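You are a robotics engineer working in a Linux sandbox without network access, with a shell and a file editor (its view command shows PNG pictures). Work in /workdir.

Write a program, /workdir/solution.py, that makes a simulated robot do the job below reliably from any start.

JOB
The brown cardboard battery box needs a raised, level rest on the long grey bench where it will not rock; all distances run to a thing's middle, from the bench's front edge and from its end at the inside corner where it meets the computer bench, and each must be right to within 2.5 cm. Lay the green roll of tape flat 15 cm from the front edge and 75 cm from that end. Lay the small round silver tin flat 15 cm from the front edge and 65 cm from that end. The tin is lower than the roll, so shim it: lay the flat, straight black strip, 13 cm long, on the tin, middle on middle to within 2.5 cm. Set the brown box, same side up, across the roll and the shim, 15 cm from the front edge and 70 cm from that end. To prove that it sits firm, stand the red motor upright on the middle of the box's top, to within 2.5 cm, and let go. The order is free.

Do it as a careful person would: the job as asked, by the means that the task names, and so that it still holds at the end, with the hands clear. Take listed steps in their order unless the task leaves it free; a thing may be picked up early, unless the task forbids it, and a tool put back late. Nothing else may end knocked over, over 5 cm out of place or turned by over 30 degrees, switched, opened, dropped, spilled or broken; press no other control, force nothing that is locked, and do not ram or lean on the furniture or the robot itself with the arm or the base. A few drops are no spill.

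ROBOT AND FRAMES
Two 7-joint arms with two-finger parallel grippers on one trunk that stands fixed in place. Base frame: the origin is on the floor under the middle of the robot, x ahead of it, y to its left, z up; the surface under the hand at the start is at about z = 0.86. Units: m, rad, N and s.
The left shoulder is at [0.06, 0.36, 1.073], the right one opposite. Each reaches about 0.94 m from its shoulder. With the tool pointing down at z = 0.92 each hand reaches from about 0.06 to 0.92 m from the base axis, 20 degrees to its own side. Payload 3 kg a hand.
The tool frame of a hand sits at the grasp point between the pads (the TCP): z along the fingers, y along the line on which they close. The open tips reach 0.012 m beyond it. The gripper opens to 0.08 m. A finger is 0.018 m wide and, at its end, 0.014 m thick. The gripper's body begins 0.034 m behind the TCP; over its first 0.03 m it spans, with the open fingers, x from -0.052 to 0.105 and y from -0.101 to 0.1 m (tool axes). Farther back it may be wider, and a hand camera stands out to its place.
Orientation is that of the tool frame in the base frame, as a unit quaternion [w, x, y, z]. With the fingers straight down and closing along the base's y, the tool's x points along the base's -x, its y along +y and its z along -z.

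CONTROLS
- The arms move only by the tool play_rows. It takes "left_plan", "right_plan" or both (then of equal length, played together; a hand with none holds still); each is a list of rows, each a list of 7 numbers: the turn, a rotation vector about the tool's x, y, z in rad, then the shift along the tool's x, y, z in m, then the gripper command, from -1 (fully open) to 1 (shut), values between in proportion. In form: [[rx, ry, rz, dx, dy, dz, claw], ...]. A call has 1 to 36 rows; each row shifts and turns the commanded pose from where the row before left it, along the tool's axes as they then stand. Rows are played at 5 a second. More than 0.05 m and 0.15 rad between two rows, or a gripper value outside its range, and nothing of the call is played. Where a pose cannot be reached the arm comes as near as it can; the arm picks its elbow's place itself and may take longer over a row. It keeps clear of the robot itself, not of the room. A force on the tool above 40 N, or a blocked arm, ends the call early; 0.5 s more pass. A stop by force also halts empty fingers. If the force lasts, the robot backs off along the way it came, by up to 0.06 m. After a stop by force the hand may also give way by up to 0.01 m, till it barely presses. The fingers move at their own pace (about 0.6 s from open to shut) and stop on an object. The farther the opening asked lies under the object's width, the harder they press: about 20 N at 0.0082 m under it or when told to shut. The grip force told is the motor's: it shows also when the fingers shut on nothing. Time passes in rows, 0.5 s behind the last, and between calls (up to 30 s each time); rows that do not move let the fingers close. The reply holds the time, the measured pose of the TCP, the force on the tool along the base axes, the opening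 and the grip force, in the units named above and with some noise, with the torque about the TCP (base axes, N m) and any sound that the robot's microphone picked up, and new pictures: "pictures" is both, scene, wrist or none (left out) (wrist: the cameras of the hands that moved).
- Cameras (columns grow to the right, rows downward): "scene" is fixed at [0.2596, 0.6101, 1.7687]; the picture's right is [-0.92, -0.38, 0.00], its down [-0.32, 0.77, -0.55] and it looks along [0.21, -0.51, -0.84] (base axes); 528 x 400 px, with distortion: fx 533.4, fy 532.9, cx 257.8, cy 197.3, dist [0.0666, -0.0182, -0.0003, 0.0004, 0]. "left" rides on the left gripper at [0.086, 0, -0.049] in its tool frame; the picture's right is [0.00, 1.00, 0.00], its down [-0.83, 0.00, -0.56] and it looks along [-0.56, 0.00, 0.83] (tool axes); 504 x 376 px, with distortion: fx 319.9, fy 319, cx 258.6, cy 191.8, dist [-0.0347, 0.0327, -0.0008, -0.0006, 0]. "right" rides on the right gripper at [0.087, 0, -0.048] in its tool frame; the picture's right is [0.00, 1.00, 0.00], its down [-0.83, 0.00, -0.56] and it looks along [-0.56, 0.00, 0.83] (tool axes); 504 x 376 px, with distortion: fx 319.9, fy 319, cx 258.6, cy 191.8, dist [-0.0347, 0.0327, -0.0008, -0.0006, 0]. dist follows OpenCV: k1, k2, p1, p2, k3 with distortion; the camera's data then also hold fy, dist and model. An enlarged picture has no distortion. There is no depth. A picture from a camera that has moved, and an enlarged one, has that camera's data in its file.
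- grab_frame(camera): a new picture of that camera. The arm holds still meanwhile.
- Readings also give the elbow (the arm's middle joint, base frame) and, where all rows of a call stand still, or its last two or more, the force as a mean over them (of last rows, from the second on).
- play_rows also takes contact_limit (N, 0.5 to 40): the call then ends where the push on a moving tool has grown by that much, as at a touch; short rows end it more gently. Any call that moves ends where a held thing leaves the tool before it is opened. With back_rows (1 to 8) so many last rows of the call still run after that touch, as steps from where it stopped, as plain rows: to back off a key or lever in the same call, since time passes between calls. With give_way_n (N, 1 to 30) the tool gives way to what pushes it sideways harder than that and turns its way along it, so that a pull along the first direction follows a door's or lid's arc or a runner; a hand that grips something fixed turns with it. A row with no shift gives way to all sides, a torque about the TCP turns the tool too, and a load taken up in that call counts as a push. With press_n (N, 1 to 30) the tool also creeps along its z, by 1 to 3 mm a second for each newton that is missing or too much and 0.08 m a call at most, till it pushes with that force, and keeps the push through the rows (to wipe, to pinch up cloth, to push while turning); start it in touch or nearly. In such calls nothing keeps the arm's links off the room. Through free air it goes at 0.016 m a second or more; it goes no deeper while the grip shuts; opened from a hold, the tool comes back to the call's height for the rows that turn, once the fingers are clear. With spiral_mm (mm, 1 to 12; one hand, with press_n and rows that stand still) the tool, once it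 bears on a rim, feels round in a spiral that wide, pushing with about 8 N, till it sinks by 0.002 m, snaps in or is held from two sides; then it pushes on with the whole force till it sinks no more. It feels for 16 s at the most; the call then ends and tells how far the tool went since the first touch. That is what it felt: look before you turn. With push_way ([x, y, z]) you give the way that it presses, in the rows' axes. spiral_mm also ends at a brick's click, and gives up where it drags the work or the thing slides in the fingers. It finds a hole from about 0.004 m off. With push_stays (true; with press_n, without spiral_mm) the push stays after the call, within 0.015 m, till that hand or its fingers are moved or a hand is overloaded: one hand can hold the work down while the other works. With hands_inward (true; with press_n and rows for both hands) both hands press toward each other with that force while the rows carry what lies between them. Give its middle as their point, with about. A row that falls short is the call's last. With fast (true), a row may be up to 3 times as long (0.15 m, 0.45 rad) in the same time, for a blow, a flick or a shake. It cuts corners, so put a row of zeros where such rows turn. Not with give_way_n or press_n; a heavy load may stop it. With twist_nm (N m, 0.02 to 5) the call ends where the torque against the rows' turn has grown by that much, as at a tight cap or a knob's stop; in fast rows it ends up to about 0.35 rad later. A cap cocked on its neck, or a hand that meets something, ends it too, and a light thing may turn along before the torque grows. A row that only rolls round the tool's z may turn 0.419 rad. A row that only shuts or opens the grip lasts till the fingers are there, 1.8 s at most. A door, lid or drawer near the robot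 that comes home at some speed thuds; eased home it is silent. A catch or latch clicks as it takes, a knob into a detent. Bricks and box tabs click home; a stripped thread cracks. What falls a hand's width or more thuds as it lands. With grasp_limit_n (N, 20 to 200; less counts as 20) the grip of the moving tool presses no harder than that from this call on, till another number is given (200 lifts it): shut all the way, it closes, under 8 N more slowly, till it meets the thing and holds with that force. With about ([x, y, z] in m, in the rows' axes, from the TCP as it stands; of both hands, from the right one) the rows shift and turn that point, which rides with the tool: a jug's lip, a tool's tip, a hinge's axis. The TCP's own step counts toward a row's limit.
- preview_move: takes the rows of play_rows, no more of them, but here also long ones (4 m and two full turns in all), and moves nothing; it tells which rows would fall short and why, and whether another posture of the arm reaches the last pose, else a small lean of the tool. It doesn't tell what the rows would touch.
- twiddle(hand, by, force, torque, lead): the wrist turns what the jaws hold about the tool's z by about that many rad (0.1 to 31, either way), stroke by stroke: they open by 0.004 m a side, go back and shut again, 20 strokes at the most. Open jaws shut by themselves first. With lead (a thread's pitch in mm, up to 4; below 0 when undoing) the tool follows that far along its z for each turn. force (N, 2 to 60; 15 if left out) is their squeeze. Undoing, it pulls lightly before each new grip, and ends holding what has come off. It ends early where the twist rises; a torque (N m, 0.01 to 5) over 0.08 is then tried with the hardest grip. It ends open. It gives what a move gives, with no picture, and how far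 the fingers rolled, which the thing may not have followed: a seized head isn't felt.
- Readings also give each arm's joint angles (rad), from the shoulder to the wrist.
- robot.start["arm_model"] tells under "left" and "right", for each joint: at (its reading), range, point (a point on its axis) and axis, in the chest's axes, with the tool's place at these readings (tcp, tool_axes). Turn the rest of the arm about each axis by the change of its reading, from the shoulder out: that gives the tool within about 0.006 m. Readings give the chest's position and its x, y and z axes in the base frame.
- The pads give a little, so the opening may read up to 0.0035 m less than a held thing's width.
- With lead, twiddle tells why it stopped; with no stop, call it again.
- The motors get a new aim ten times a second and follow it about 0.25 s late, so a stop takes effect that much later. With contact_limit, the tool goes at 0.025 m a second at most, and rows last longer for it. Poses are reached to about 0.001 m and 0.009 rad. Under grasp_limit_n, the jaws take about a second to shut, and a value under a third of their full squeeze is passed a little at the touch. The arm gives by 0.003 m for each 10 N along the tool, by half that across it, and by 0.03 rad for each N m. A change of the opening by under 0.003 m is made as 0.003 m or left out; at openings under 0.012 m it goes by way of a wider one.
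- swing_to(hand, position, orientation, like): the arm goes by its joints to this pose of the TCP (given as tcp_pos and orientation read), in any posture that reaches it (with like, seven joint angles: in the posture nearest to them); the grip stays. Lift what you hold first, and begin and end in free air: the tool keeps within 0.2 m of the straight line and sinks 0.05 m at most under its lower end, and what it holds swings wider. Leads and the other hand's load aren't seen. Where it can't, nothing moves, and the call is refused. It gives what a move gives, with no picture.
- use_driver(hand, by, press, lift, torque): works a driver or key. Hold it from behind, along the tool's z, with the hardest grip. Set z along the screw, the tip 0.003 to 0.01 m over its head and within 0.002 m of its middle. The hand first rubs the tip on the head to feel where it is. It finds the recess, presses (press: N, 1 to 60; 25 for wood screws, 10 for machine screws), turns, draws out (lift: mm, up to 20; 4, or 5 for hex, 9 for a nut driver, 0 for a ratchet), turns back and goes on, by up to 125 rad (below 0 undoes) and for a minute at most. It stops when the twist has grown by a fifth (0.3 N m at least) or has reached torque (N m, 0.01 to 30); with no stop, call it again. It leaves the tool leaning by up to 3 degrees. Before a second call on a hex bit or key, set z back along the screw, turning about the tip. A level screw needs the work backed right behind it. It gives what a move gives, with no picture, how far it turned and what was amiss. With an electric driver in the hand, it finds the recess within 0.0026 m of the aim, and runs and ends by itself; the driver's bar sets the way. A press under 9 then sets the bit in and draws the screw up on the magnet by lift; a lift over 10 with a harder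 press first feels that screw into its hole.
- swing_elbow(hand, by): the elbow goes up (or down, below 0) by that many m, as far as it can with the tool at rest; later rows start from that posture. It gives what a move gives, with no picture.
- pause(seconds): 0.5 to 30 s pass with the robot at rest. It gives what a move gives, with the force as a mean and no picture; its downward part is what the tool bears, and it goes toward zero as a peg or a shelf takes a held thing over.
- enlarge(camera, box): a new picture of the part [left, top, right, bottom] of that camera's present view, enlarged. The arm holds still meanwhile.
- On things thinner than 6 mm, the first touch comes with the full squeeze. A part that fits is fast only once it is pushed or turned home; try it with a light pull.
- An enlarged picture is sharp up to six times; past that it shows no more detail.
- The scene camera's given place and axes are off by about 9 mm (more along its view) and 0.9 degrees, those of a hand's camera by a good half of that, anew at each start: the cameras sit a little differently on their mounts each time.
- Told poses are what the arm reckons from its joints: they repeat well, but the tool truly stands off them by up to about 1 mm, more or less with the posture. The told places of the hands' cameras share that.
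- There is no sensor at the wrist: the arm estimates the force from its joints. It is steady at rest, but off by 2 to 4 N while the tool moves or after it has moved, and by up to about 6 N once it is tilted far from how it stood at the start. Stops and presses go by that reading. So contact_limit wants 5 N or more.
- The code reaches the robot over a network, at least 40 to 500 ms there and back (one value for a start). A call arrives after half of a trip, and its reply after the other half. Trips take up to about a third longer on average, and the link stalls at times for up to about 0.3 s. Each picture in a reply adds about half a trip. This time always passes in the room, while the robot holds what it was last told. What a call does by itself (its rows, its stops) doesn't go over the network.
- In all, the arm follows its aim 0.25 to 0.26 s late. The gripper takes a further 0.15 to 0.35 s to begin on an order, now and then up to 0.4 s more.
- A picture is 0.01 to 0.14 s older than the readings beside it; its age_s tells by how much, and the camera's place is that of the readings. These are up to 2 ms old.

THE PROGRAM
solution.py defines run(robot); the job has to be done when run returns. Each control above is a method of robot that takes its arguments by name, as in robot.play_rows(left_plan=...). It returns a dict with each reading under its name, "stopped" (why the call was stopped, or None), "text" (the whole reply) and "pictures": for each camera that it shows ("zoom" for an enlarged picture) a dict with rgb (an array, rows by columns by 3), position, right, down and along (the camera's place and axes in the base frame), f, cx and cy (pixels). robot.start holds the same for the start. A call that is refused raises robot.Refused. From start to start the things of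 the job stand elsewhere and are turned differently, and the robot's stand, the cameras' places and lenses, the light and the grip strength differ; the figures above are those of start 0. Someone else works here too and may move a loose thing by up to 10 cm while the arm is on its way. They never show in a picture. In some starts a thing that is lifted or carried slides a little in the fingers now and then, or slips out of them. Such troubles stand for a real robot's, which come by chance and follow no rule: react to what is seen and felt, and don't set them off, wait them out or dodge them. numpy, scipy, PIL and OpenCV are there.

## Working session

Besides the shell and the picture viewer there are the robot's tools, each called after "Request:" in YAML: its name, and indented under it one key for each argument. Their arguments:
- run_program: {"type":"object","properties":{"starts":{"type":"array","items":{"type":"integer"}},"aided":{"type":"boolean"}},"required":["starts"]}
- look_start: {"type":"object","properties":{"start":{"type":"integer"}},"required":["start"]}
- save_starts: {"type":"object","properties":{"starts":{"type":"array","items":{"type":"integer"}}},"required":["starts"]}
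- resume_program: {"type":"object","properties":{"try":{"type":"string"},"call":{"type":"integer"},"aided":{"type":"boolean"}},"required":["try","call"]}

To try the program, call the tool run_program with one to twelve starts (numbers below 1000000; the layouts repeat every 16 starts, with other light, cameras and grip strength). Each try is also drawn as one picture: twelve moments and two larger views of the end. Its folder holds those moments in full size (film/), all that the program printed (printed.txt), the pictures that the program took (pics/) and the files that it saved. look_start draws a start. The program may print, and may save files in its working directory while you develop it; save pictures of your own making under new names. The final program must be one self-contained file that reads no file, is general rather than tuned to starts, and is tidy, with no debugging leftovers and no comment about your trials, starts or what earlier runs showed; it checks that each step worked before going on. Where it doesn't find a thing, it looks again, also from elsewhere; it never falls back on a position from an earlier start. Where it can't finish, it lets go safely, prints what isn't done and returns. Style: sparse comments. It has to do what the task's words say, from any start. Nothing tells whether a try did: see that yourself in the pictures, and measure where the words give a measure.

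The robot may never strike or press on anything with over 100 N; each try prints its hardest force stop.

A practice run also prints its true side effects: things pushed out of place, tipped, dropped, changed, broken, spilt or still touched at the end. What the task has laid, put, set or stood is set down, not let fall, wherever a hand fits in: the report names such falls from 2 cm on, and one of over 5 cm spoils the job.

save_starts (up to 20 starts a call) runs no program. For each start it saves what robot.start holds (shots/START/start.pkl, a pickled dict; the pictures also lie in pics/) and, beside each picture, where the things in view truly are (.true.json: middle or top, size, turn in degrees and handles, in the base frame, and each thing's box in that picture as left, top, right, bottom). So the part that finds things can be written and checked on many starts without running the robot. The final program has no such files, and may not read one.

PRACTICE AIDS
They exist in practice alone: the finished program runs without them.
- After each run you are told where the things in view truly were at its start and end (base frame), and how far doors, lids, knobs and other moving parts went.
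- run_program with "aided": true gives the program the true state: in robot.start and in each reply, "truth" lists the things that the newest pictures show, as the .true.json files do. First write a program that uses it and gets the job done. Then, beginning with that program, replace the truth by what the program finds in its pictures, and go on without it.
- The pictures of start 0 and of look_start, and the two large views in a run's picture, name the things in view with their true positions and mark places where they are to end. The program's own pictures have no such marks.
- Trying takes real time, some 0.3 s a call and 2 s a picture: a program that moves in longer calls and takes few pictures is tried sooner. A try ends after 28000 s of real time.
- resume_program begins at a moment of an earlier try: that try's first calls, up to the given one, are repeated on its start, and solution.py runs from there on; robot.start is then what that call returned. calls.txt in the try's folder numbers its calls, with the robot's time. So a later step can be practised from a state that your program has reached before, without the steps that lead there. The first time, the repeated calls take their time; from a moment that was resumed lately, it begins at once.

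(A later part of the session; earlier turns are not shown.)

View /workdir/v.png

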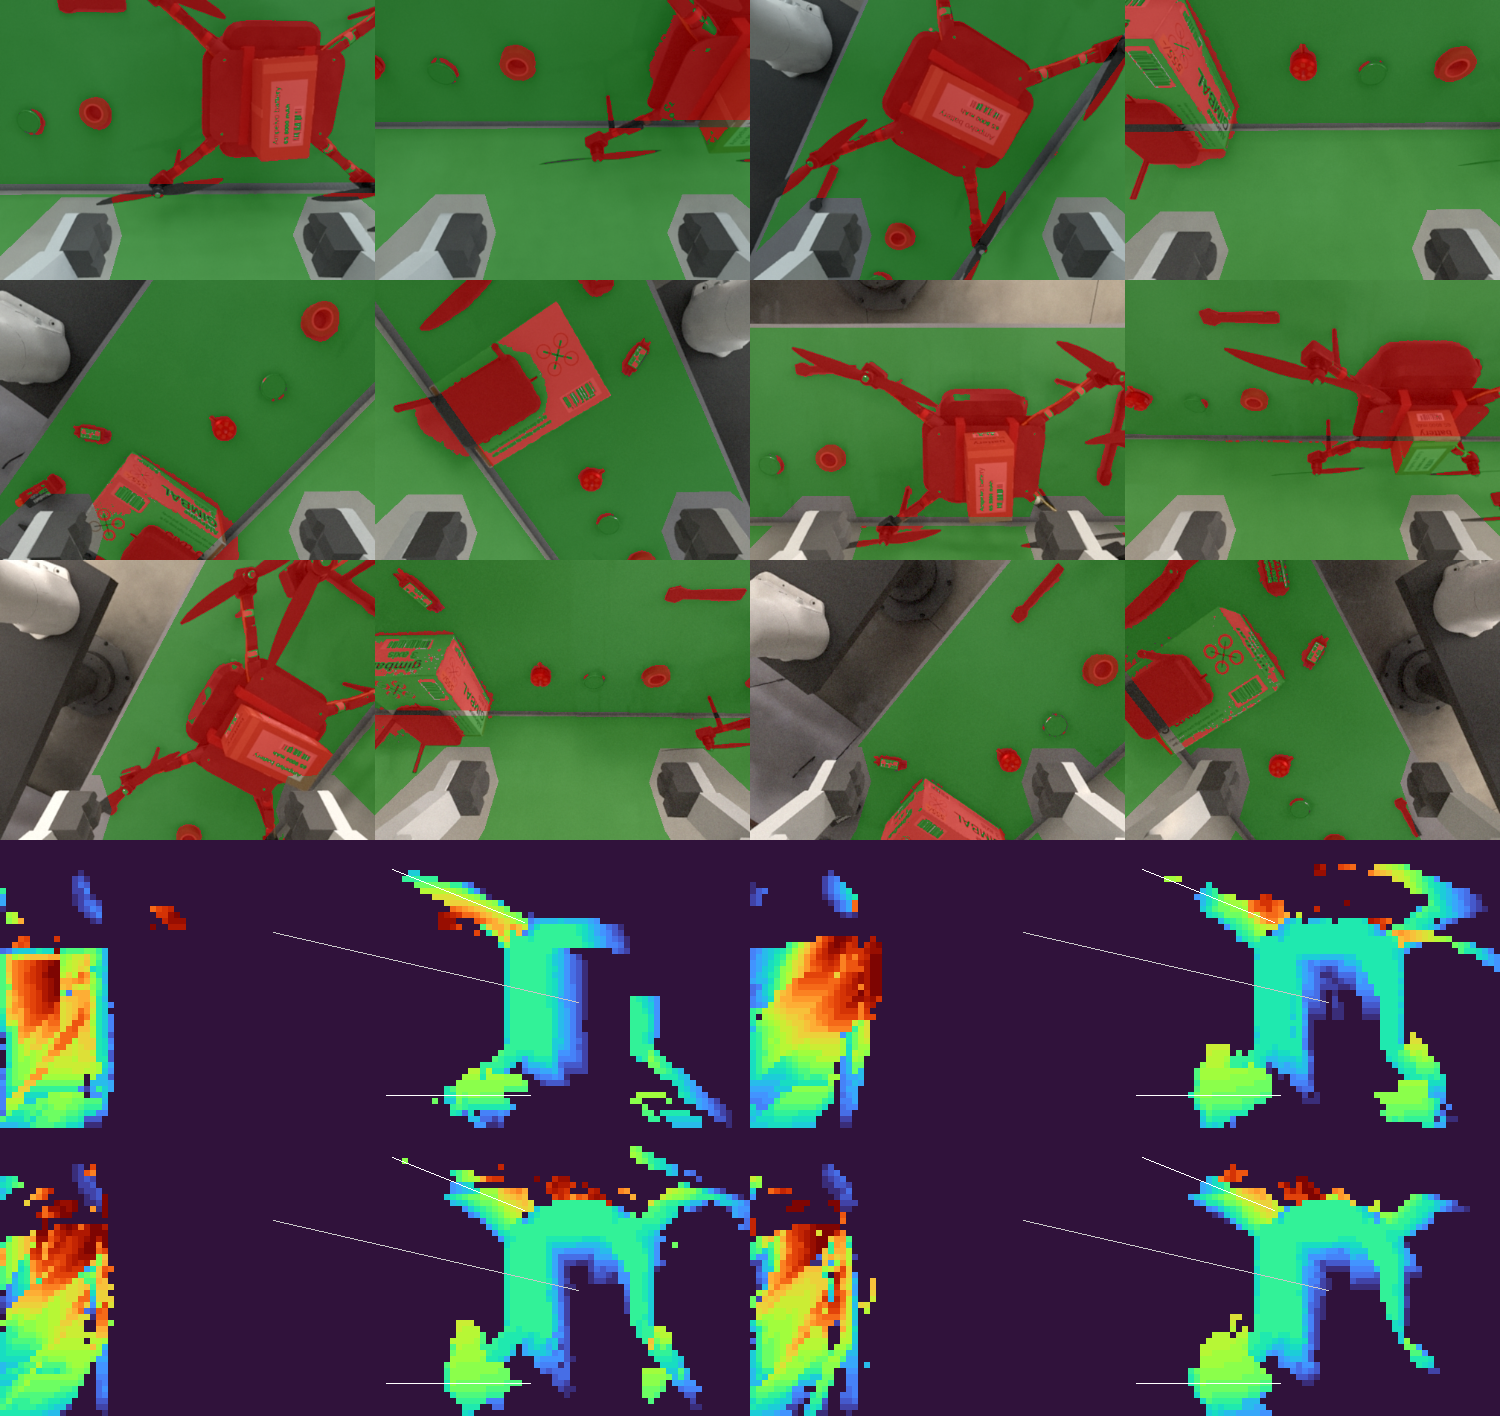

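```bash
cd /workdir && wc -l dev/main.py && sed -n 1,420p dev/main.py
```

```text
1129 dev/main.py
"""Build a level rest from a tape roll and a shimmed tin, set the battery box on it
and stand the motor on the box. Lengths are in m, angles in degrees."""
import copy
import itertools
from dataclasses import dataclass, replace

import cv2
import numpy as np
from scipy import ndimage
from scipy.optimize import least_squares, minimize
from scipy.spatial import cKDTree
from scipy.spatial.transform import Rotation

BENCH_Z = 0.86
SIZE = {'tape': (0.062, 0.062, 0.019), 'tin': (0.051, 0.051, 0.014),
        'strip': (0.130, 0.030, 0.005), 'box': (0.150, 0.075, 0.060),
        'motor': (0.047, 0.047, 0.039)}
ROUND = ('tape', 'tin', 'motor')
MOTOR_BELL = (0.006, 0.028)
STRIP_EDGE = np.array([0.065 + 0.009j, 0.048 + 0.0148j, 0.036 + 0.007j, -0.065 + 0.0085j])
UP = np.array([0.0, 0.0, 1.0])
DOWN = np.diag([-1.0, 1.0, -1.0])

ORDER = ('tape', 'tin', 'strip', 'box', 'motor')
SEARCH_ORDER = ('box', 'tape', 'tin', 'strip', 'motor')
PLACES = {'tape': (0.15, 0.75), 'tin': (0.15, 0.65), 'box': (0.15, 0.70)}
RESTS_ON = {'tape': ('tin',), 'tin': ('tape',), 'strip': ('tin', 'tape'), 'box': (), 'motor': ('box',)}
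TOLERANCE = 0.012
SURE = {'tape': 0.8, 'tin': 0.38, 'strip': 0.6, 'box': 0.92, 'motor': 0.74}

GRIP_HEIGHT = {'tape': 0.016, 'tin': 0.015, 'strip': 0.0125, 'box': 0.04, 'motor': 0.022}
OPENING = {'tape': 0.08, 'tin': 0.08, 'strip': 0.048, 'box': 0.08, 'motor': 0.08}
WIDTH = {'tape': (0.056, 0.066), 'tin': (0.046, 0.055), 'strip': (0.01, 0.034), 'box': (0.069, 0.0785),
         'motor': (0.04, 0.052)}
LEANS = {'tape': (0, 15, 30, -12), 'tin': (0, 15, 30, -12), 'strip': (0, 12, -12), 'box': (0,),
         'motor': (0, 15, 30, -12)}
LEAN_COST = {'tape': 0.7, 'tin': 0.7, 'strip': 3.0, 'box': 0.0, 'motor': 0.7}
SHIFTS = {'strip': (0, -0.023, 0.023)}
LIFT = 0.035
TOUCH = 6
ATTEMPTS = 24

SHOULDER = (0.06, 0.36, 1.073)
REACH = (0.22, 0.69)
REST = (0.38, 0.42, 1.29, 0, 0, 0)
SURVEY = ((0.46, 0.30, 1.31, 0, 15, 0), (0.32, 0.14, 1.29, 0, 12, 0), (0.31, 0.18, 1.22, 0, -22, 0),
          (0.40, 0.19, 1.29, 50, 20, 0), (0.45, 0.40, 1.30, -60, 20, 0))
CORNER_LOOKS = ((0.14, -0.52, -90), (0.02, -0.58, -75))


def turn(yaw, pitch=0.0, roll=0.0):
    return Rotation.from_euler('ZYX', [yaw, pitch, roll], degrees=True).as_matrix()


def wrap(angle, around=0.0, period=360.0):
    return (angle - around + period / 2) % period - period / 2 + around


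def gap(a, b):
    return float(np.hypot(a[0] - b[0], a[1] - b[1]))


def disc(radius):
    size = 2 * int(radius) + 1
    return cv2.getStructuringElement(cv2.MORPH_ELLIPSE, (size, size))


def cylinder(radius, heights):
    a = np.linspace(0, 2 * np.pi, 32, endpoint=False)
    return np.vstack([np.c_[radius * np.cos(a), radius * np.sin(a), 0 * a + z] for z in heights])


def cuboid(xs, ys, zs):
    return np.array(list(itertools.product(xs, ys, zs)))


@dataclass
class Thing:
    name: str
    foot: np.ndarray
    yaw: float = 0.0
    pitch: float = 0.0
    roll: float = 0.0
    score: float = 1.0

    @property
    def axes(self):
        return turn(self.yaw, self.pitch, self.roll)

    @property
    def middle(self):
        return self.foot + self.axes[:, 2] * SIZE[self.name][2] / 2

    @property
    def top(self):
        return self.hull()[:, 2].max()

    @property
    def tilt(self):
        return np.degrees(np.arccos(min(self.axes[2, 2], 1.0)))

    def face(self, yaw):
        """Describe a thing whose ends are alike by the heading nearer to yaw."""
        if abs(wrap(self.yaw - yaw)) > 90:
            self.yaw, self.pitch, self.roll = self.yaw + 180, -self.pitch, -self.roll

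    def under(self, point, margin):
        x, y, _ = (point - self.foot) @ self.axes
        length, width, _ = SIZE[self.name]
        if self.name in ROUND:
            return np.hypot(x, y) < width / 2 + margin
        return max(abs(x) - length / 2, abs(y) - width / 2) < margin

    def hull(self, margin=0.0):
        length, width, height = SIZE[self.name]
        if self.name in ROUND:
            local = cylinder(width / 2 + margin, (0, height))
        else:
            x, y = length / 2 + margin, width / 2 + margin
            local = cuboid((-x, x), (-y, y), (0, height))
        return self.foot + local @ self.axes.T

    def points(self):
        length, width, height = SIZE[self.name]
        local = cuboid(*(np.linspace(-s / 2, s / 2, int(s / 0.008) + 2) for s in (length, width)),
                       (0, height / 2, height))
        if self.name in ROUND:
            local = np.vstack([cylinder(width / k, (0, height / 2, height)) for k in (2, 4)])
        return self.foot + local @ self.axes.T


# ---------------------------------------------------------------- cameras

class View:
    """A hand camera's picture, with the tool's pose and opening at that moment."""

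    def __init__(self, picture, tcp, tool, opening):
        self.raw = picture['rgb']
        self.tcp, self.tool, self.opening = tcp, tool, opening
        self.told_at = np.array(picture['position'], float)
        axes = np.array([picture[k] for k in ('right', 'down', 'along')], float).T
        self.told_axes = Rotation.from_matrix(axes).as_matrix()
        self.matrix = np.array([[picture['f'], 0, picture['cx']],
                                [0, picture.get('fy', picture['f']), picture['cy']], [0, 0, 1]])
        self.dist = np.array(picture.get('dist', np.zeros(5)), float)
        self.mount(np.zeros(6))

    def mount(self, error):
        self.at = self.told_at + self.told_axes @ error[:3]
        self.axes = self.told_axes @ Rotation.from_rotvec(error[3:]).as_matrix()

    def develop(self, error, gains):
        self.mount(error)
        self.rgb = cv2.GaussianBlur(self.raw.astype(np.float32), (0, 0), 0.8) * gains
        self.clear = np.ones(self.raw.shape[:2], bool)
        for side in (-1, 1):
            y = side * (self.opening / 2 + np.array([-0.002, 0.017, 0.005, 0.032]))
            x = (-0.012, 0.012)
            finger = np.vstack([cuboid(x, y[:2], (0.014, -0.01)), cuboid(x, y[2:], (-0.034,))])
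            self.clear &= ~self.silhouette(self.tcp + finger @ self.tool.T)
        return self

    def without(self, points):
        """The same view with whatever these points span masked out."""
        view = copy.copy(self)
        view.clear = self.clear & ~self.silhouette(points)
        return view

    def project(self, points):
        q = (points - self.at) @ self.axes
        depth = np.maximum(q[..., 2], 1e-3)
        x, y = np.clip(q[..., 0] / depth, -3, 3), np.clip(q[..., 1] / depth, -3, 3)
        k1, k2, p1, p2, k3 = self.dist
        r = np.minimum(x * x + y * y, 1.5)
        u = x * k + 2 * p1 * x * y + p2 * (r + 2 * x * x)
        v = y * k + 2 * p2 * x * y + p1 * (r + 2 * y * y)
        return np.stack([u, v], -1) * self.matrix.diagonal()[:2] + self.matrix[:2, 2]

    def sights(self, pixels):
        flat = np.asarray(pixels, float).reshape(-1, 1, 2)
        xy = cv2.undistortPoints(flat, self.matrix, self.dist).reshape(-1, 2)
        return np.c_[xy, np.ones(len(xy))]

    def ground(self, pixels, z):
        rays = self.sights(pixels) @ self.axes.T
        return self.at + rays * ((z - self.at[2]) / np.minimum(rays[:, 2], -0.05))[:, None]

    def silhouette(self, points):
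        mask = np.zeros(self.raw.shape[:2], np.uint8)
        corners = cv2.convexHull(np.round(self.project(points) * 8).astype(np.int32))
        return cv2.fillConvexPoly(mask, corners, 1, shift=3) > 0

    def sample(self, points):
        """Colours at a 2-D array of points, and which of them are in plain view."""
        uv = self.project(points).astype(np.float32)
        seen = cv2.remap(self.clear.astype(np.float32), uv, None, cv2.INTER_LINEAR) > 0.99
        return cv2.remap(self.rgb, uv, None, cv2.INTER_LINEAR, None, cv2.BORDER_REPLICATE), seen

    def shows(self, points):
        return self.sample(points[None])[1].mean()


def pad_corners(grey):
    """Pixels at which the seam between each white finger and its black pad meets the tip."""
    grey = cv2.GaussianBlur(grey.astype(np.float32), (0, 0), 1.0)
    across, down = cv2.Sobel(grey, cv2.CV_32F, 1, 0), -cv2.Sobel(grey, cv2.CV_32F, 0, 1)
    height, width = grey.shape
    run, slant, slide = np.arange(6.0, 30.0), 0.58, np.arange(-4, 4.01, 0.25)

    def read(image, v, u):
        return ndimage.map_coordinates(image, np.broadcast_arrays(v, u), order=1)

    def crest(profiles):
        weight = np.maximum(profiles - profiles.max(1, keepdims=True) / 2, 0) + 1e-9
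        return weight @ slide / weight.sum(1)

    corners = []
    for side in (-1, 1):
        u, v = np.meshgrid(width / 2 + side * np.arange(125, 225), np.arange(height - 135, height - 28))
        u, v = u.reshape(-1, 1), v.reshape(-1, 1)
        seam = read(side * across, v + run, u + side * slant * run)
        tip = read(down, v, u - side * run[:18])
        best = np.argmax(np.maximum(np.percentile(seam, 25, axis=1), 0) *
                         np.sqrt(np.maximum(np.percentile(tip, 25, axis=1), 0)))
        u, v, t = u[best, 0], v[best, 0], run[:, None]
        us = u + side * slant * run + crest(read(side * across, v + t, u + side * slant * t + slide))
        v_tip = v + np.median(crest(read(down, v + slide, u - side * t[:18])))
        corners.append((np.polyval(np.polyfit(v + run, us, 1), v_tip), v_tip))
    return np.array(corners)


def match_features(views):
    """Pairs of sight lines that show the same spot: (first view, second view, sight, sight)."""
    sift, found, pairs = cv2.SIFT_create(900, contrastThreshold=0.015), [], []
    for view in views:
        grey = (255 * (view.raw.mean(2) / 255) ** 0.6).astype(np.uint8)
        mask = cv2.erode(view.clear.astype(np.uint8), disc(14))
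        spots, looks = sift.detectAndCompute(grey, mask)
        if len(spots) > 8:
            sights = view.sights(np.array([s.pt for s in spots]) - 0.25)
            found.append((sights, np.sqrt(looks / looks.sum(1, keepdims=True))))
        else:
            found.append(None)
    for i, j in itertools.combinations(range(len(views)), 2):
        if found[i] and found[j]:
            cost = np.sqrt(np.maximum(2 - 2 * found[i][1] @ found[j][1].T, 0))
            best, lowest = cost.argmin(1), np.sort(cost, axis=1)[:, :2]
            sure = (cost.argmin(0)[best] == np.arange(len(best))) & (lowest[:, 0] < 0.8 * lowest[:, 1])
            pairs += [(i, j, *found[i][0][k], *found[j][0][best[k]]) for k in np.flatnonzero(sure)]
    pairs = np.array(pairs).reshape(-1, 8)
    return pairs[:, 0].astype(int), pairs[:, 1].astype(int), pairs[:, 2:5], pairs[:, 5:]


def calibrate(views):
    """How a hand camera sits off its told mount, and its white balance."""
    median = np.median(np.vstack([v.raw[::4, ::4].reshape(-1, 3) for v in views]), axis=0)
    gains = (median.mean() / median).astype(np.float32)
    for view in views:
        view.develop(np.zeros(6), gains)
    first, second, sight1, sight2 = match_features(views)
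    corners = pad_corners(np.mean([v.raw.mean(2) for v in views], axis=0))
    spread = np.r_[[0.005] * 3, [0.006] * 3, [0.0004] * 3 * len(views)]

    def pad_miss():
        shown = [v.project(v.tcp + cuboid([0.007], np.array([-1, 1]) * (v.opening / 2 + 0.0105), [0.0103])
                           @ v.tool.T) for v in views]
        return (np.mean(shown, axis=0) - corners).ravel()

    def sight_miss(x):
        for view in views:
            view.mount(x[:6])
        axes = np.array([v.axes for v in views])
        at = np.array([v.at for v in views]) + x[6:].reshape(-1, 3)
        a = np.einsum('nij,nj->ni', axes[first], sight1)
        b = np.einsum('nij,nj->ni', axes[second], sight2)
        base = at[second] - at[first]
        scale = np.sqrt((np.cross(a, base) ** 2 + np.cross(b, base) ** 2).sum(1)) + 1e-9
        return views[0].matrix[0, 0] * (np.cross(a, b) * base).sum(1) / scale

    x = np.zeros(len(spread))
    for gate, noise in ((12, 4), (3, 1), (1.2, 0.5)):
        keep = abs(sight_miss(x)) < gate
        x = least_squares(lambda p: np.r_[sight_miss(p)[keep] / noise, pad_miss() / 0.7, p / spread],
                          x, loss='soft_l1', x_scale=spread).x
    for view in views:
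        view.develop(x[:6], gains)
    return x[:6], gains


# ---------------------------------------------------------------- the bench

@dataclass
class Bench:
    """The inside corner, the direction from the front edge to the wall, and the depth."""
    corner: np.ndarray
    yaw: float
    depth: float

    def place(self, from_front, from_end, height=0.0):
        local = np.stack(np.broadcast_arrays(from_front, from_end, height), -1)
        return self.corner + local @ turn(self.yaw).T

    def measure(self, points):
        return (points - self.corner) @ turn(self.yaw)


def edge_strength(view, points):
    """Step in log colour from row to row of a grid of points; NaN where unseen."""
    rgb, seen = view.sample(points)
    level = cv2.blur(np.log(rgb + 4), (5, 1))
    step = np.full(rgb.shape, np.nan)
    step[2:-2] = level[4:] - level[:-4]
    step[~ndimage.binary_erosion(seen, np.ones((5, 5)))] = np.nan
    return step


def row_quantile(values, share, least):
    count = np.isfinite(values).sum(1)
    picked = np.sort(values, axis=1)[np.arange(len(values)), (share * count).astype(int) % values.shape[1]]
    return np.where(count >= least, picked, np.nan)


def agreed(profiles):
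    """Edges in the bench's plane show at the same place in every view."""
    return np.nan_to_num(row_quantile(np.array(profiles).T, 0.3, 2))


def peak(places, profile):
    top = int(np.argmax(profile))
    near = slice(max(top - 4, 0), top + 5)
    weight = np.maximum(profile[near] - profile[top] / 2, 0) + 1e-9
    return float(weight @ places[near] / weight.sum()), float(profile[top])


def find_front(views):
    """The bench's front edge and wall; the corner is as yet any point on that edge."""
    xs, ys = np.arange(0.1, 1.0, 0.002), np.arange(-0.6, 0.6, 0.008)

    def profile(yaw):
        grid = Bench(BENCH_Z * UP, yaw, 0).place(xs[:, None], ys)
        return agreed([row_quantile(abs(edge_strength(v, grid)).max(2), 0.4, 25) for v in views])

    yaw = 0.0
    for step in (2.0, 0.4, 0.1):
        yaws = yaw + step * np.arange(-4, 5)
        yaw = yaws[np.argmax([profile(a)[xs < 0.5].max() for a in yaws])]
    edges = profile(yaw)
    front, strength = peak(xs, edges * (xs < 0.5))
    wall, wall_strength = peak(xs, edges * (xs > front + 0.3))
    if min(strength, wall_strength) < 0.06:
        return None
    return Bench(BENCH_Z * UP + front * turn(yaw)[:, 0], yaw, wall - front)


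def find_end(views, bench):
    """The bench with its corner where the seam runs on into the computer bench's edge."""
    ys = np.arange(-1.25, -0.45, 0.002)
    inner = bench.place(np.arange(0.01, 0.22, 0.003), ys[:, None])
    outer = bench.place(np.arange(-0.16, -0.01, 0.003), ys[:, None])
    seam = agreed([row_quantile(abs(edge_strength(v, inner).mean(2)), 0.3, 25) for v in views])
    edge = agreed([ndimage.maximum_filter1d(
        row_quantile(abs(edge_strength(v, outer)).max(2), 0.3, 15), 13) for v in views])
    end, strength = peak(ys, seam * np.minimum(edge / 0.3, 1))
    return replace(bench, corner=bench.place(0, end)) if strength > 0.05 else None


# ---------------------------------------------------------------- the things

def colour_mask(view, name):
    r, g, b = cv2.split(view.rgb)
    if name == 'tape':
        mask = g - np.maximum(r, b) > 0.14 * (g + 12)
    elif name == 'motor':
        mask = r - np.maximum(g, b) > 0.38 * (r + 12)
    else:
        mask = (g - b > 0.15 * (g + 12)) & (r > 1.06 * g) & (g > 0.56 * r)
    return (mask & view.clear).astype(np.uint8)


def blobs(view, name):
    """Patches of a thing's colour: (filled convex hull, free pixels of its rim), largest first."""
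    mask = cv2.morphologyEx(colour_mask(view, name), cv2.MORPH_OPEN, disc(1))
    mask = cv2.morphologyEx(mask, cv2.MORPH_CLOSE, disc(2))
    if name == 'motor':
        mask = cv2.morphologyEx(mask, cv2.MORPH_OPEN, disc(4))
    contours = cv2.findContours(mask, cv2.RETR_EXTERNAL, cv2.CHAIN_APPROX_NONE)[0]
    inside = ndimage.binary_erosion(view.clear, iterations=3)
    for contour in sorted(contours, key=cv2.contourArea, reverse=True)[:6]:
        hull = cv2.fillConvexPoly(np.zeros_like(mask), cv2.convexHull(contour), 1)
        u, v = contour[:, 0].T
        free = inside[v, u] & (cv2.erode(hull, disc(3))[v, u] == 0)
        if hull.sum() > 250 and free.sum() > 30:
            yield (hull > 0) & view.clear, contour[free, 0][::1 + free.sum() // 200].astype(float)


def coloured_shape(thing):
    if thing.name == 'motor':
        return thing.foot + cylinder(SIZE['motor'][0] / 2, MOTOR_BELL) @ thing.axes.T
    return thing.hull()


def rim_miss(view, rim, thing):
    """Signed distances, in pixels, of a rim from the outline that the thing would have."""
    shown = (coloured_shape(thing) - view.at) @ view.axes
    shown = shown[:, :2] / np.maximum(shown[:, 2:], 0.005)
    corners = shown[cv2.convexHull(shown.astype(np.float32), returnPoints=False).ravel()]
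    sides = np.roll(corners, -1, 0) - corners
    normals = sides[:, ::-1] * (1, -1) / (np.hypot(*sides.T)[:, None] + 1e-12)
    return view.matrix[0, 0] * (rim @ normals.T - (corners * normals).sum(1)).max(1) + 0.5


def fit_outline(sightings, start, spread):
    """Move a thing until its outline lies on the rims; spread is the leeway in x, y, z and turns."""
    spread = np.array(spread, float)
    rims = [(view, view.sights(rim)[:, :2]) for view, (_, rim) in sightings]

    def moved(x):
        d = x * spread
        return Thing(start.name, start.foot + d[:3], start.yaw + d[3], start.pitch + d[4], start.roll + d[5])
```

```bash
cd /workdir && sed -n 420,800p dev/main.py
```

```text
        return Thing(start.name, start.foot + d[:3], start.yaw + d[3], start.pitch + d[4], start.roll + d[5])

    def misses(x):
        return np.concatenate([rim_miss(v, rim, moved(x)) for v, rim in rims] + [3 * x])

    x = least_squares(misses, np.zeros(6), loss='soft_l1', f_scale=3, max_nfev=40).x
    thing = moved(least_squares(misses, x, loss='cauchy', max_nfev=30).x)
    view, (patch, _) = sightings[-1]
    drawn = view.silhouette(coloured_shape(thing)) & view.clear
    thing.score = (drawn & patch).sum() / max((drawn | patch).sum(), 1)
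    return thing


def patch_middle(view, patch, z):
    return view.ground(np.argwhere(patch).mean(0)[::-1], z)[0]


def find_coloured(view, name, z):
    """Candidates for the tape or the motor, standing at height z."""
    for blob in blobs(view, name):
        rise = SIZE[name][2] / 2
        start = Thing(name, patch_middle(view, blob[0], z + rise) - rise * UP)
        if 0.25 < blob[0].sum() / max(view.silhouette(coloured_shape(start)).sum(), 1) < 2:
            yield fit_outline([(view, blob)], start, (0.1, 0.1, 0, 0, 0, 0))


def find_box(view):
    """Candidates for the box, at whatever height its apparent size tells."""
    for blob in itertools.islice(blobs(view, 'box'), 2):
        area = blob[0].sum()
        if area < 1500:
            continue
        reach = view.matrix[0, 0] * np.sqrt(0.013 / area)
        ray = view.sights(np.argwhere(blob[0]).mean(0)[::-1])[0] @ view.axes.T
        foot = view.at + ray * reach - 0.045 * UP
        foot[2] = max(foot[2], BENCH_Z)
        for yaw in (0, 45, 90, 135):
            yield fit_outline([(view, blob)], Thing('box', foot, yaw), (0.2, 0.2, 0.2, 90, 0, 0))


class TopView:
    """A picture as seen from straight above on the plane at z; places are complex numbers."""

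    def __init__(self, view, z, step):
        height, width = view.clear.shape
        rim = view.ground([(0, 0), (width, 0), (0, height), (width, height)], z)[:, :2]
        reach = view.at[2] - z + 0.12
        low = np.maximum(rim.min(0), view.at[:2] - reach)
        high = np.minimum(rim.max(0), view.at[:2] + reach)
        x, y = np.meshgrid(*(np.arange(a, b, step) for a, b in zip(low, high)), indexing='ij')
        rgb, seen = view.sample(np.stack([x, y, 0 * x + z], -1))
        self.step, self.places = step, x + 1j * y
        self.seen = ndimage.binary_erosion(seen, iterations=2)
        self.level = cv2.GaussianBlur(np.log(rgb.mean(2) + 4), (0, 0), 0.8)
        self.tinted = np.ptp(rgb, axis=2) > 0.25 * (rgb.max(2) + 12)
        along_x, along_y = np.gradient(self.level, step * 1000)
        self.slope = (along_x + 1j * along_y) * self.seen

    def read(self, field, places, order=1):
        at = (places - self.places[0, 0]) / self.step
        return ndimage.map_coordinates(field, [at.real, at.imag], order=order)

    def match(self, field, spots, weights):
        """How well a field agrees with a pattern of weighted spots laid around each place."""
        half = int(abs(spots).max() / self.step) + 2
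        kernel = np.zeros((2 * half + 1,) * 2, complex)
        at = np.round(spots / self.step) + half * (1 + 1j)
        np.add.at(kernel, (at.real.astype(int), at.imag.astype(int)), weights / len(spots))
        return sum(cv2.filter2D(part(field).astype(np.float32), -1, part(kernel).astype(np.float32),
                                borderType=cv2.BORDER_CONSTANT) for part in (np.real, np.imag))


def summits(vote, least, most=12):
    tops = np.argwhere((vote == ndimage.maximum_filter(vote, 11)) & (vote > least))
    return sorted(map(tuple, tops), key=lambda at: -vote[at])[:most]


def find_tin(view, z, strip=None):
    """Candidates for the tin: a smooth disc, as grey as the bench, that is edged all round."""
    radius, height = SIZE['tin'][0] / 2, SIZE['tin'][2]
    if strip:
        shaft = cuboid((-0.065, 0.065), (-0.01, 0.01), (0, SIZE['strip'][2]))
        view = view.without(strip.foot + shaft @ strip.axes.T)
    top = TopView(view, z + height, 0.001)
    spokes = np.exp(2j * np.pi * np.arange(96) / 96)
    edge = top.slope ** 2 / (abs(top.slope) ** 2 + 0.012 ** 2)
    ring = np.outer(radius + np.array([-3, -2, -1.5, -1, 0]) / 1000, spokes).ravel()
    vote = top.match(edge, ring, (ring / abs(ring)) ** 2)
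    for at in summits(vote, 0.15, 40):
        polar = top.places[at] + np.outer(spokes, np.arange(40) / 1000)
        shown = top.read(top.seen, polar, 0)
        whole = shown[:, 21:28].all(1)
        if whole.mean() < 0.4 or not shown[:, :20].any() or not shown[:, 34:].any():
            continue
        if top.read(top.tinted, polar[:, :26], 0)[shown[:, :26]].mean() > 0.1:
            continue
        slant, level = top.read(top.slope, polar) / spokes[:, None], top.read(top.level, polar)
        rim = np.percentile((abs(slant.real) - abs(slant.imag))[whole, 21:28].max(1), 20)
        rough = np.median(abs(slant[:, :20][shown[:, :20]]))
        face, around = (np.median(level[:, r][shown[:, r]]) for r in (slice(20), slice(34, 40)))
        if rim > 0 and -0.45 < face - around < 0.25:
            foot = np.array([top.places[at].real, top.places[at].imag, z])
            yield Thing('tin', foot, score=vote[at] * rim / (rim + rough + 0.002) * (1.8 if strip else 1))


def find_strip(view, z):
    """Candidates for the strip: a dark shape with its outline. The yaw points to its wide head."""
    corners = np.r_[STRIP_EDGE, STRIP_EDGE[::-1].conj()]
    sides = np.roll(corners, -1) - corners
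    counts = np.ceil(abs(sides) / 0.002).astype(int)
    spots = np.concatenate([a + side * (np.arange(n) + 0.5) / n for a, side, n in zip(corners, sides, counts)])
    normals = np.repeat(-1j * sides / abs(sides), counts)
    head, tail = spots.real > STRIP_EDGE[2].real - 0.01, normals.real < -0.9
    top = TopView(view, z + SIZE['strip'][2], 0.002)
    edge = top.slope / (abs(top.slope) + 0.025)
    ways = np.exp(2j * np.pi * np.arange(72) / 72)
    votes = np.array([top.match(edge, spots * way, normals * way) for way in ways])

    def agreement(x):
        way = np.exp(1j * x[2] / 60)
        places = complex(*x[:2]) / 1000 + spots * way
        return (top.read(edge, places) / (normals * way)).real, top.read(top.seen, places, 0)

    for at in summits(votes.max(0), 0.3, 5):
        place = top.places[at] * 1000
        x = np.array([place.real, place.imag, np.angle(ways[votes[(..., *at)].argmax()]) * 60])
        x = minimize(lambda p: -agreement(p)[0].mean(), x, method='Nelder-Mead',
                     options={'initial_simplex': x + 2 * np.eye(4, 3), 'xatol': 0.1}).x
        fit, seen = agreement(x)
        score = min(fit[part].sum() / max(seen[part].sum(), 0.6 * part.sum()) for part in (head, ~head))
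        score *= min(1, 0.6 + 0.6 * np.where(seen, fit, 0.3)[tail].mean())
        nearby = complex(*x[:2]) / 1000 + (spots + 0.012 * normals) * np.exp(1j * x[2] / 60)
        score *= 1 - (abs(top.read(edge, nearby)) ** 2).mean()
        yield Thing('strip', np.r_[x[:2] / 1000, z], np.degrees(x[2] / 60), score=score)


# ---------------------------------------------------------------- room for the hand

class Room:
    """What stands on the bench: the cells of space through which no camera saw it bare."""
    CELL = 0.01

    def __init__(self, bench):
        self.bench = bench
        spans = ((0, bench.depth - 0.02), (0, 1.5), (0.012, 0.33))
        self.cells = bench.place(*np.meshgrid(*(np.arange(*s, self.CELL) for s in spans), indexing='ij'))
        self.free = np.zeros(self.cells.shape[:3], bool)
        self.hits = np.zeros(self.cells.shape[:3], int)
        self.wall = bench.place(bench.depth - 0.02, *np.mgrid[0:1.5:0.02, 0:0.5:0.02]).reshape(-1, 3)
        self.solid = np.zeros((0, 3))

    def sort_pixels(self, view):
        """Masks of the pixels that show bare bench or wall, and of those that show something else."""
        v, u = np.indices(view.clear.shape)
        spots = self.bench.measure(view.ground(np.stack([u, v], -1), BENCH_Z))
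        from_front = spots[:, 0].reshape(u.shape)
        top = view.clear & (from_front > 0.01) & (from_front < self.bench.depth - 0.02)
        wall = view.clear & (from_front > self.bench.depth + 0.01)
        level = np.log(view.rgb.mean(2) + 4)
        grey = np.ptp(view.rgb, axis=2) < 0.16 * (view.rgb.max(2) + 12)
        if (top & grey).mean() < 0.1:
            return np.zeros((2, *u.shape), bool)
        u, v = u / u.max(), v / v.max()
        terms = np.stack([u ** 0, u, v, u * u, u * v, v * v], -1)
        first = np.percentile(level[top & grey], 65)
        off = level - first
        for limit in (0.3, 0.25, 0.2):
            plain = top & grey & (abs(off) < limit)
            fit = np.linalg.lstsq(terms[plain][::20], level[plain][::20], rcond=None)[0]
            off = level - np.clip(terms @ fit, first - 0.3, first + 0.3)
        bare = (top & grey & (off > -0.4) & (off < 0.25)) | (wall & (off > -0.15))
        return bare, cv2.morphologyEx(((top | wall) & ~bare).astype(np.uint8), cv2.MORPH_OPEN, disc(1)) > 0

    def add(self, view, things):
        bare, other = self.sort_pixels(view)
        empty_to = np.where(bare, 9.0, 0.0)
        for thing in things:
            own = view.silhouette(thing.hull(0.015))
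            other &= ~own
            empty_to[own & view.clear & ~bare] = ((thing.hull() - view.at) @ view.axes[:, 2]).min()
        pixels = view.project(self.cells.reshape(len(self.cells), -1, 3)).astype(np.float32)
        depth = (self.cells - view.at) @ view.axes[:, 2]
        reach = cv2.distanceTransform((~other).astype(np.uint8), cv2.DIST_L2, 3)
        reach, empty_to, other = (cv2.remap(image.astype(np.float32), pixels, None, cv2.INTER_NEAREST)
                                  .reshape(depth.shape) for image in (reach, empty_to, other))
        close = reach * depth / view.matrix[0, 0] < 0.6 * self.CELL
        self.free |= (depth > 0.03) & (depth < empty_to) & ~close
        self.hits += (depth > 0.03) & (empty_to + other > 0) & close
        for thing in things:
            if thing.name == 'box' and thing.foot[2] > BENCH_Z + 0.05:
                offset = self.cells - thing.foot
                self.free |= (np.hypot(offset[..., 0], offset[..., 1]) < 0.15) & (offset[..., 2] > 0)
        solid = ~self.free & (self.hits >= 3)
        self.solid = self.cells[solid & ~ndimage.binary_erosion(solid)]


def tool_axes(pose):
    """A pose is x, y, z, yaw, pitch, roll; with no turn the fingers point down and close along y."""
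    return turn(*pose[3:]) @ DOWN


def backed(pose, distance, sideways=0.0):
    return np.r_[pose[:3] + tool_axes(pose) @ (sideways, 0, -distance), pose[3:]]


def hand_parts(opening):
    """Blocks that run back along the tool: x from, x to, half width, front face's z, rounding."""
    return np.array([(-0.009, 0.009, opening / 2 + 0.018, 0.012, 0), (-0.022, 0.022, 0.104, -0.034, 0),
                     (-0.052, 0.105, 0.02, -0.034, 0), (0, 0, 0, -0.105, 0.046)])


def body_corners(pose):
    corners = [cuboid((a - r, b + r), (-half - r, half + r), (z, -0.3 if r else z))
               for a, b, half, z, r in hand_parts(0)[1:]]
    return pose[:3] + np.vstack(corners) @ tool_axes(pose).T


def offsets(points, pose, parts):
    """How far each point lies beside each part, and how far ahead of it."""
    x, y, z = ((points - pose[:3]) @ tool_axes(pose)).T
    low, high, half, face, rounding = parts.T[:, :, None]
    beside = np.hypot(np.maximum(np.maximum(low - x, x - high), 0), np.maximum(abs(y) - half, 0))
    return np.maximum(beside - rounding, 0), z - face


def clearances(points, pose, parts):
    beside, ahead = offsets(points, pose, parts)
    return np.hypot(beside, np.maximum(ahead, 0)).min(0)


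def near(points, place, radius):
    return points[np.hypot(*(points[:, :2] - place[:2]).T) < radius]


@dataclass(frozen=True)
class Hold:
    """The hand on a thing: spun about its upright axis, leaning, and shifted along it."""
    spin: float
    lean: float = 0.0
    shift: float = 0.0

    def pose(self, thing, arm):
        frame = thing.axes @ turn(self.spin)
        tool = frame @ turn(0, self.lean)
        height = GRIP_HEIGHT[thing.name] - 0.006 + 0.009 * abs(np.sin(np.radians(self.lean)))
        tcp = thing.foot + frame @ (self.shift, 0, height) + 0.006 * tool[:, 2]
        yaw, pitch, roll = Rotation.from_matrix(tool).as_euler('ZYX', degrees=True)
        return np.r_[tcp, wrap(yaw, arm.easy_yaw(tcp)), pitch, roll]


# ---------------------------------------------------------------- the arms

class Setback(Exception):
    """A step did not work; the job goes on from what can be seen."""


class Arm:
    def __init__(self, robot, side):
        self.robot, self.side = robot, side
        self.sign = 1 if side == 'left' else -1
        self.shoulder = np.array(SHOULDER) * (1, self.sign, 1)
        self.rest = self.mirrored(REST)
        self.claw, self.camera = -1.0, None
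        self.read(robot.start)

    def mirrored(self, pose):
        return np.array(pose, float) * (1, self.sign, 1, self.sign, 1, 1)

    def read(self, reply):
        tcp = np.array(reply[self.side + '_tcp_pos'], float)
        tool = Rotation.from_quat(np.roll(reply[self.side + '_orientation'], -1)).as_matrix()
        yaw, pitch, roll = Rotation.from_matrix(tool @ DOWN).as_euler('ZYX', degrees=True)
        self.pose = np.r_[tcp, wrap(yaw, self.easy_yaw(tcp)), pitch, roll]
        self.width = reply[self.side + '_grip_width']

    def easy_yaw(self, tcp):
        """The yaw at which the last joint is in the middle of its range."""
        x, y, _ = tcp - self.shoulder
        return np.degrees(np.arctan2(y, x)) - 45 * self.sign

    def stretch(self, pose):
        """From the wrist's middle to the shoulder."""
        axis = tool_axes(pose)[:, 2]
        line = self.shoulder - pose[:3] + 0.207 * axis
        across = line - (line @ axis) * axis
        return line - 0.088 * across / np.linalg.norm(across)

    def reaches(self, pose):
        return (REACH[0] < np.linalg.norm(self.stretch(pose)) < REACH[1]
                and abs(pose[3] - self.easy_yaw(pose[:3])) < 150)

    def within_reach(self, pose):
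        line = self.stretch(pose)
        return np.r_[pose[:3] + line * max(1 - REACH[1] / np.linalg.norm(line), 0), pose[3:]]

    def play(self, rows, **limits):
        plan = [[*map(float, row), self.claw] for row in rows]
        reply = self.robot.play_rows(**{self.side + '_plan': plan}, **limits)
        self.read(reply)
        return reply['stopped']

    def follow(self, path, pace, **limits):
        """Go through poses at about pace m a row; returns why the arm was stopped, if it was."""
        path = np.vstack([self.pose, path])
        steps = np.diff(path, axis=0)
        effort = np.maximum(np.linalg.norm(steps[:, :3], axis=1) / pace, abs(steps[:, 3:]).sum(1) / 7)
        effort = np.r_[0, np.cumsum(effort + 1e-9)]
        marks = np.linspace(0, effort[-1], int(np.ceil(effort[-1])) + 1)
        poses = np.array([np.interp(marks, effort, column) for column in path.T]).T
        rows = [np.r_[Rotation.from_matrix(tool_axes(a).T @ tool_axes(b)).as_rotvec(),
                      (b - a)[:3] @ tool_axes(a)] for a, b in zip(poses, poses[1:])]
        for first in range(0, len(rows), 36):
            stopped = self.play(rows[first:first + 36], **limits)
            if stopped:
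                return stopped
        return None

    def move(self, path, pace=0.04, **limits):
        stopped = self.follow(path, pace, **limits)
        miss = self.pose - np.atleast_2d(path)[-1]
        if stopped or np.linalg.norm(miss[:3]) > 0.01 or abs(miss[3:]).max() > 4:
            raise Setback(f'the {self.side} hand did not get there: {stopped or "it fell short"}')

    def jaws(self, opening):
        claw = float(np.clip(1 - opening / 0.04, -1, 1))
        if claw != self.claw:
            self.claw = claw
            self.play(np.zeros((3, 6)))

    def view(self, reply):
        view = View(reply['pictures'][self.side], self.pose[:3], tool_axes(self.pose), self.width)
        return view.develop(*self.camera) if self.camera else view

    def look(self):
        return self.view(self.robot.grab_frame(camera=self.side))


# ---------------------------------------------------------------- the job

@dataclass
class Plan:
    arm: Arm
    take: Hold
    leave: Hold
    cost: float


def apart(a, b):
    """The gap between two things as seen from above."""
    return cKDTree(a.points()[:, :2]).query(b.points()[:, :2])[0].min()


def covers(upper, lower):
    return upper.foot[2] > lower.foot[2] + 0.004 and apart(upper, lower) < 0.005


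class Job:
    def __init__(self, robot):
        self.robot = robot
        self.arms = [Arm(robot, 'left'), Arm(robot, 'right')]
        self.bench = self.room = None
        self.things, self.unsure, self.mishaps = {}, set(ORDER), []

    # -- getting to know the place

    def survey(self):
        views = []
        for shift in ((0, 0, 0), (-0.04, 0.03, 0.02), (0.02, -0.04, -0.02)):
            for arm in self.arms:
                views += self.tour(arm, [arm.mirrored(p) + (*shift, 0, 0, 0) for p in SURVEY])
            front = find_front(views)
            if front:
                for from_front, y, yaw in CORNER_LOOKS:
                    arm = self.arms[1]
                    arm.move(np.r_[front.place(from_front, y, 0.45) + shift, yaw, 5, 0])
                    views.append(arm.look())
                arm.move(arm.rest)
                self.bench = find_end(views, front)
            if self.bench:
                break
        else:
```

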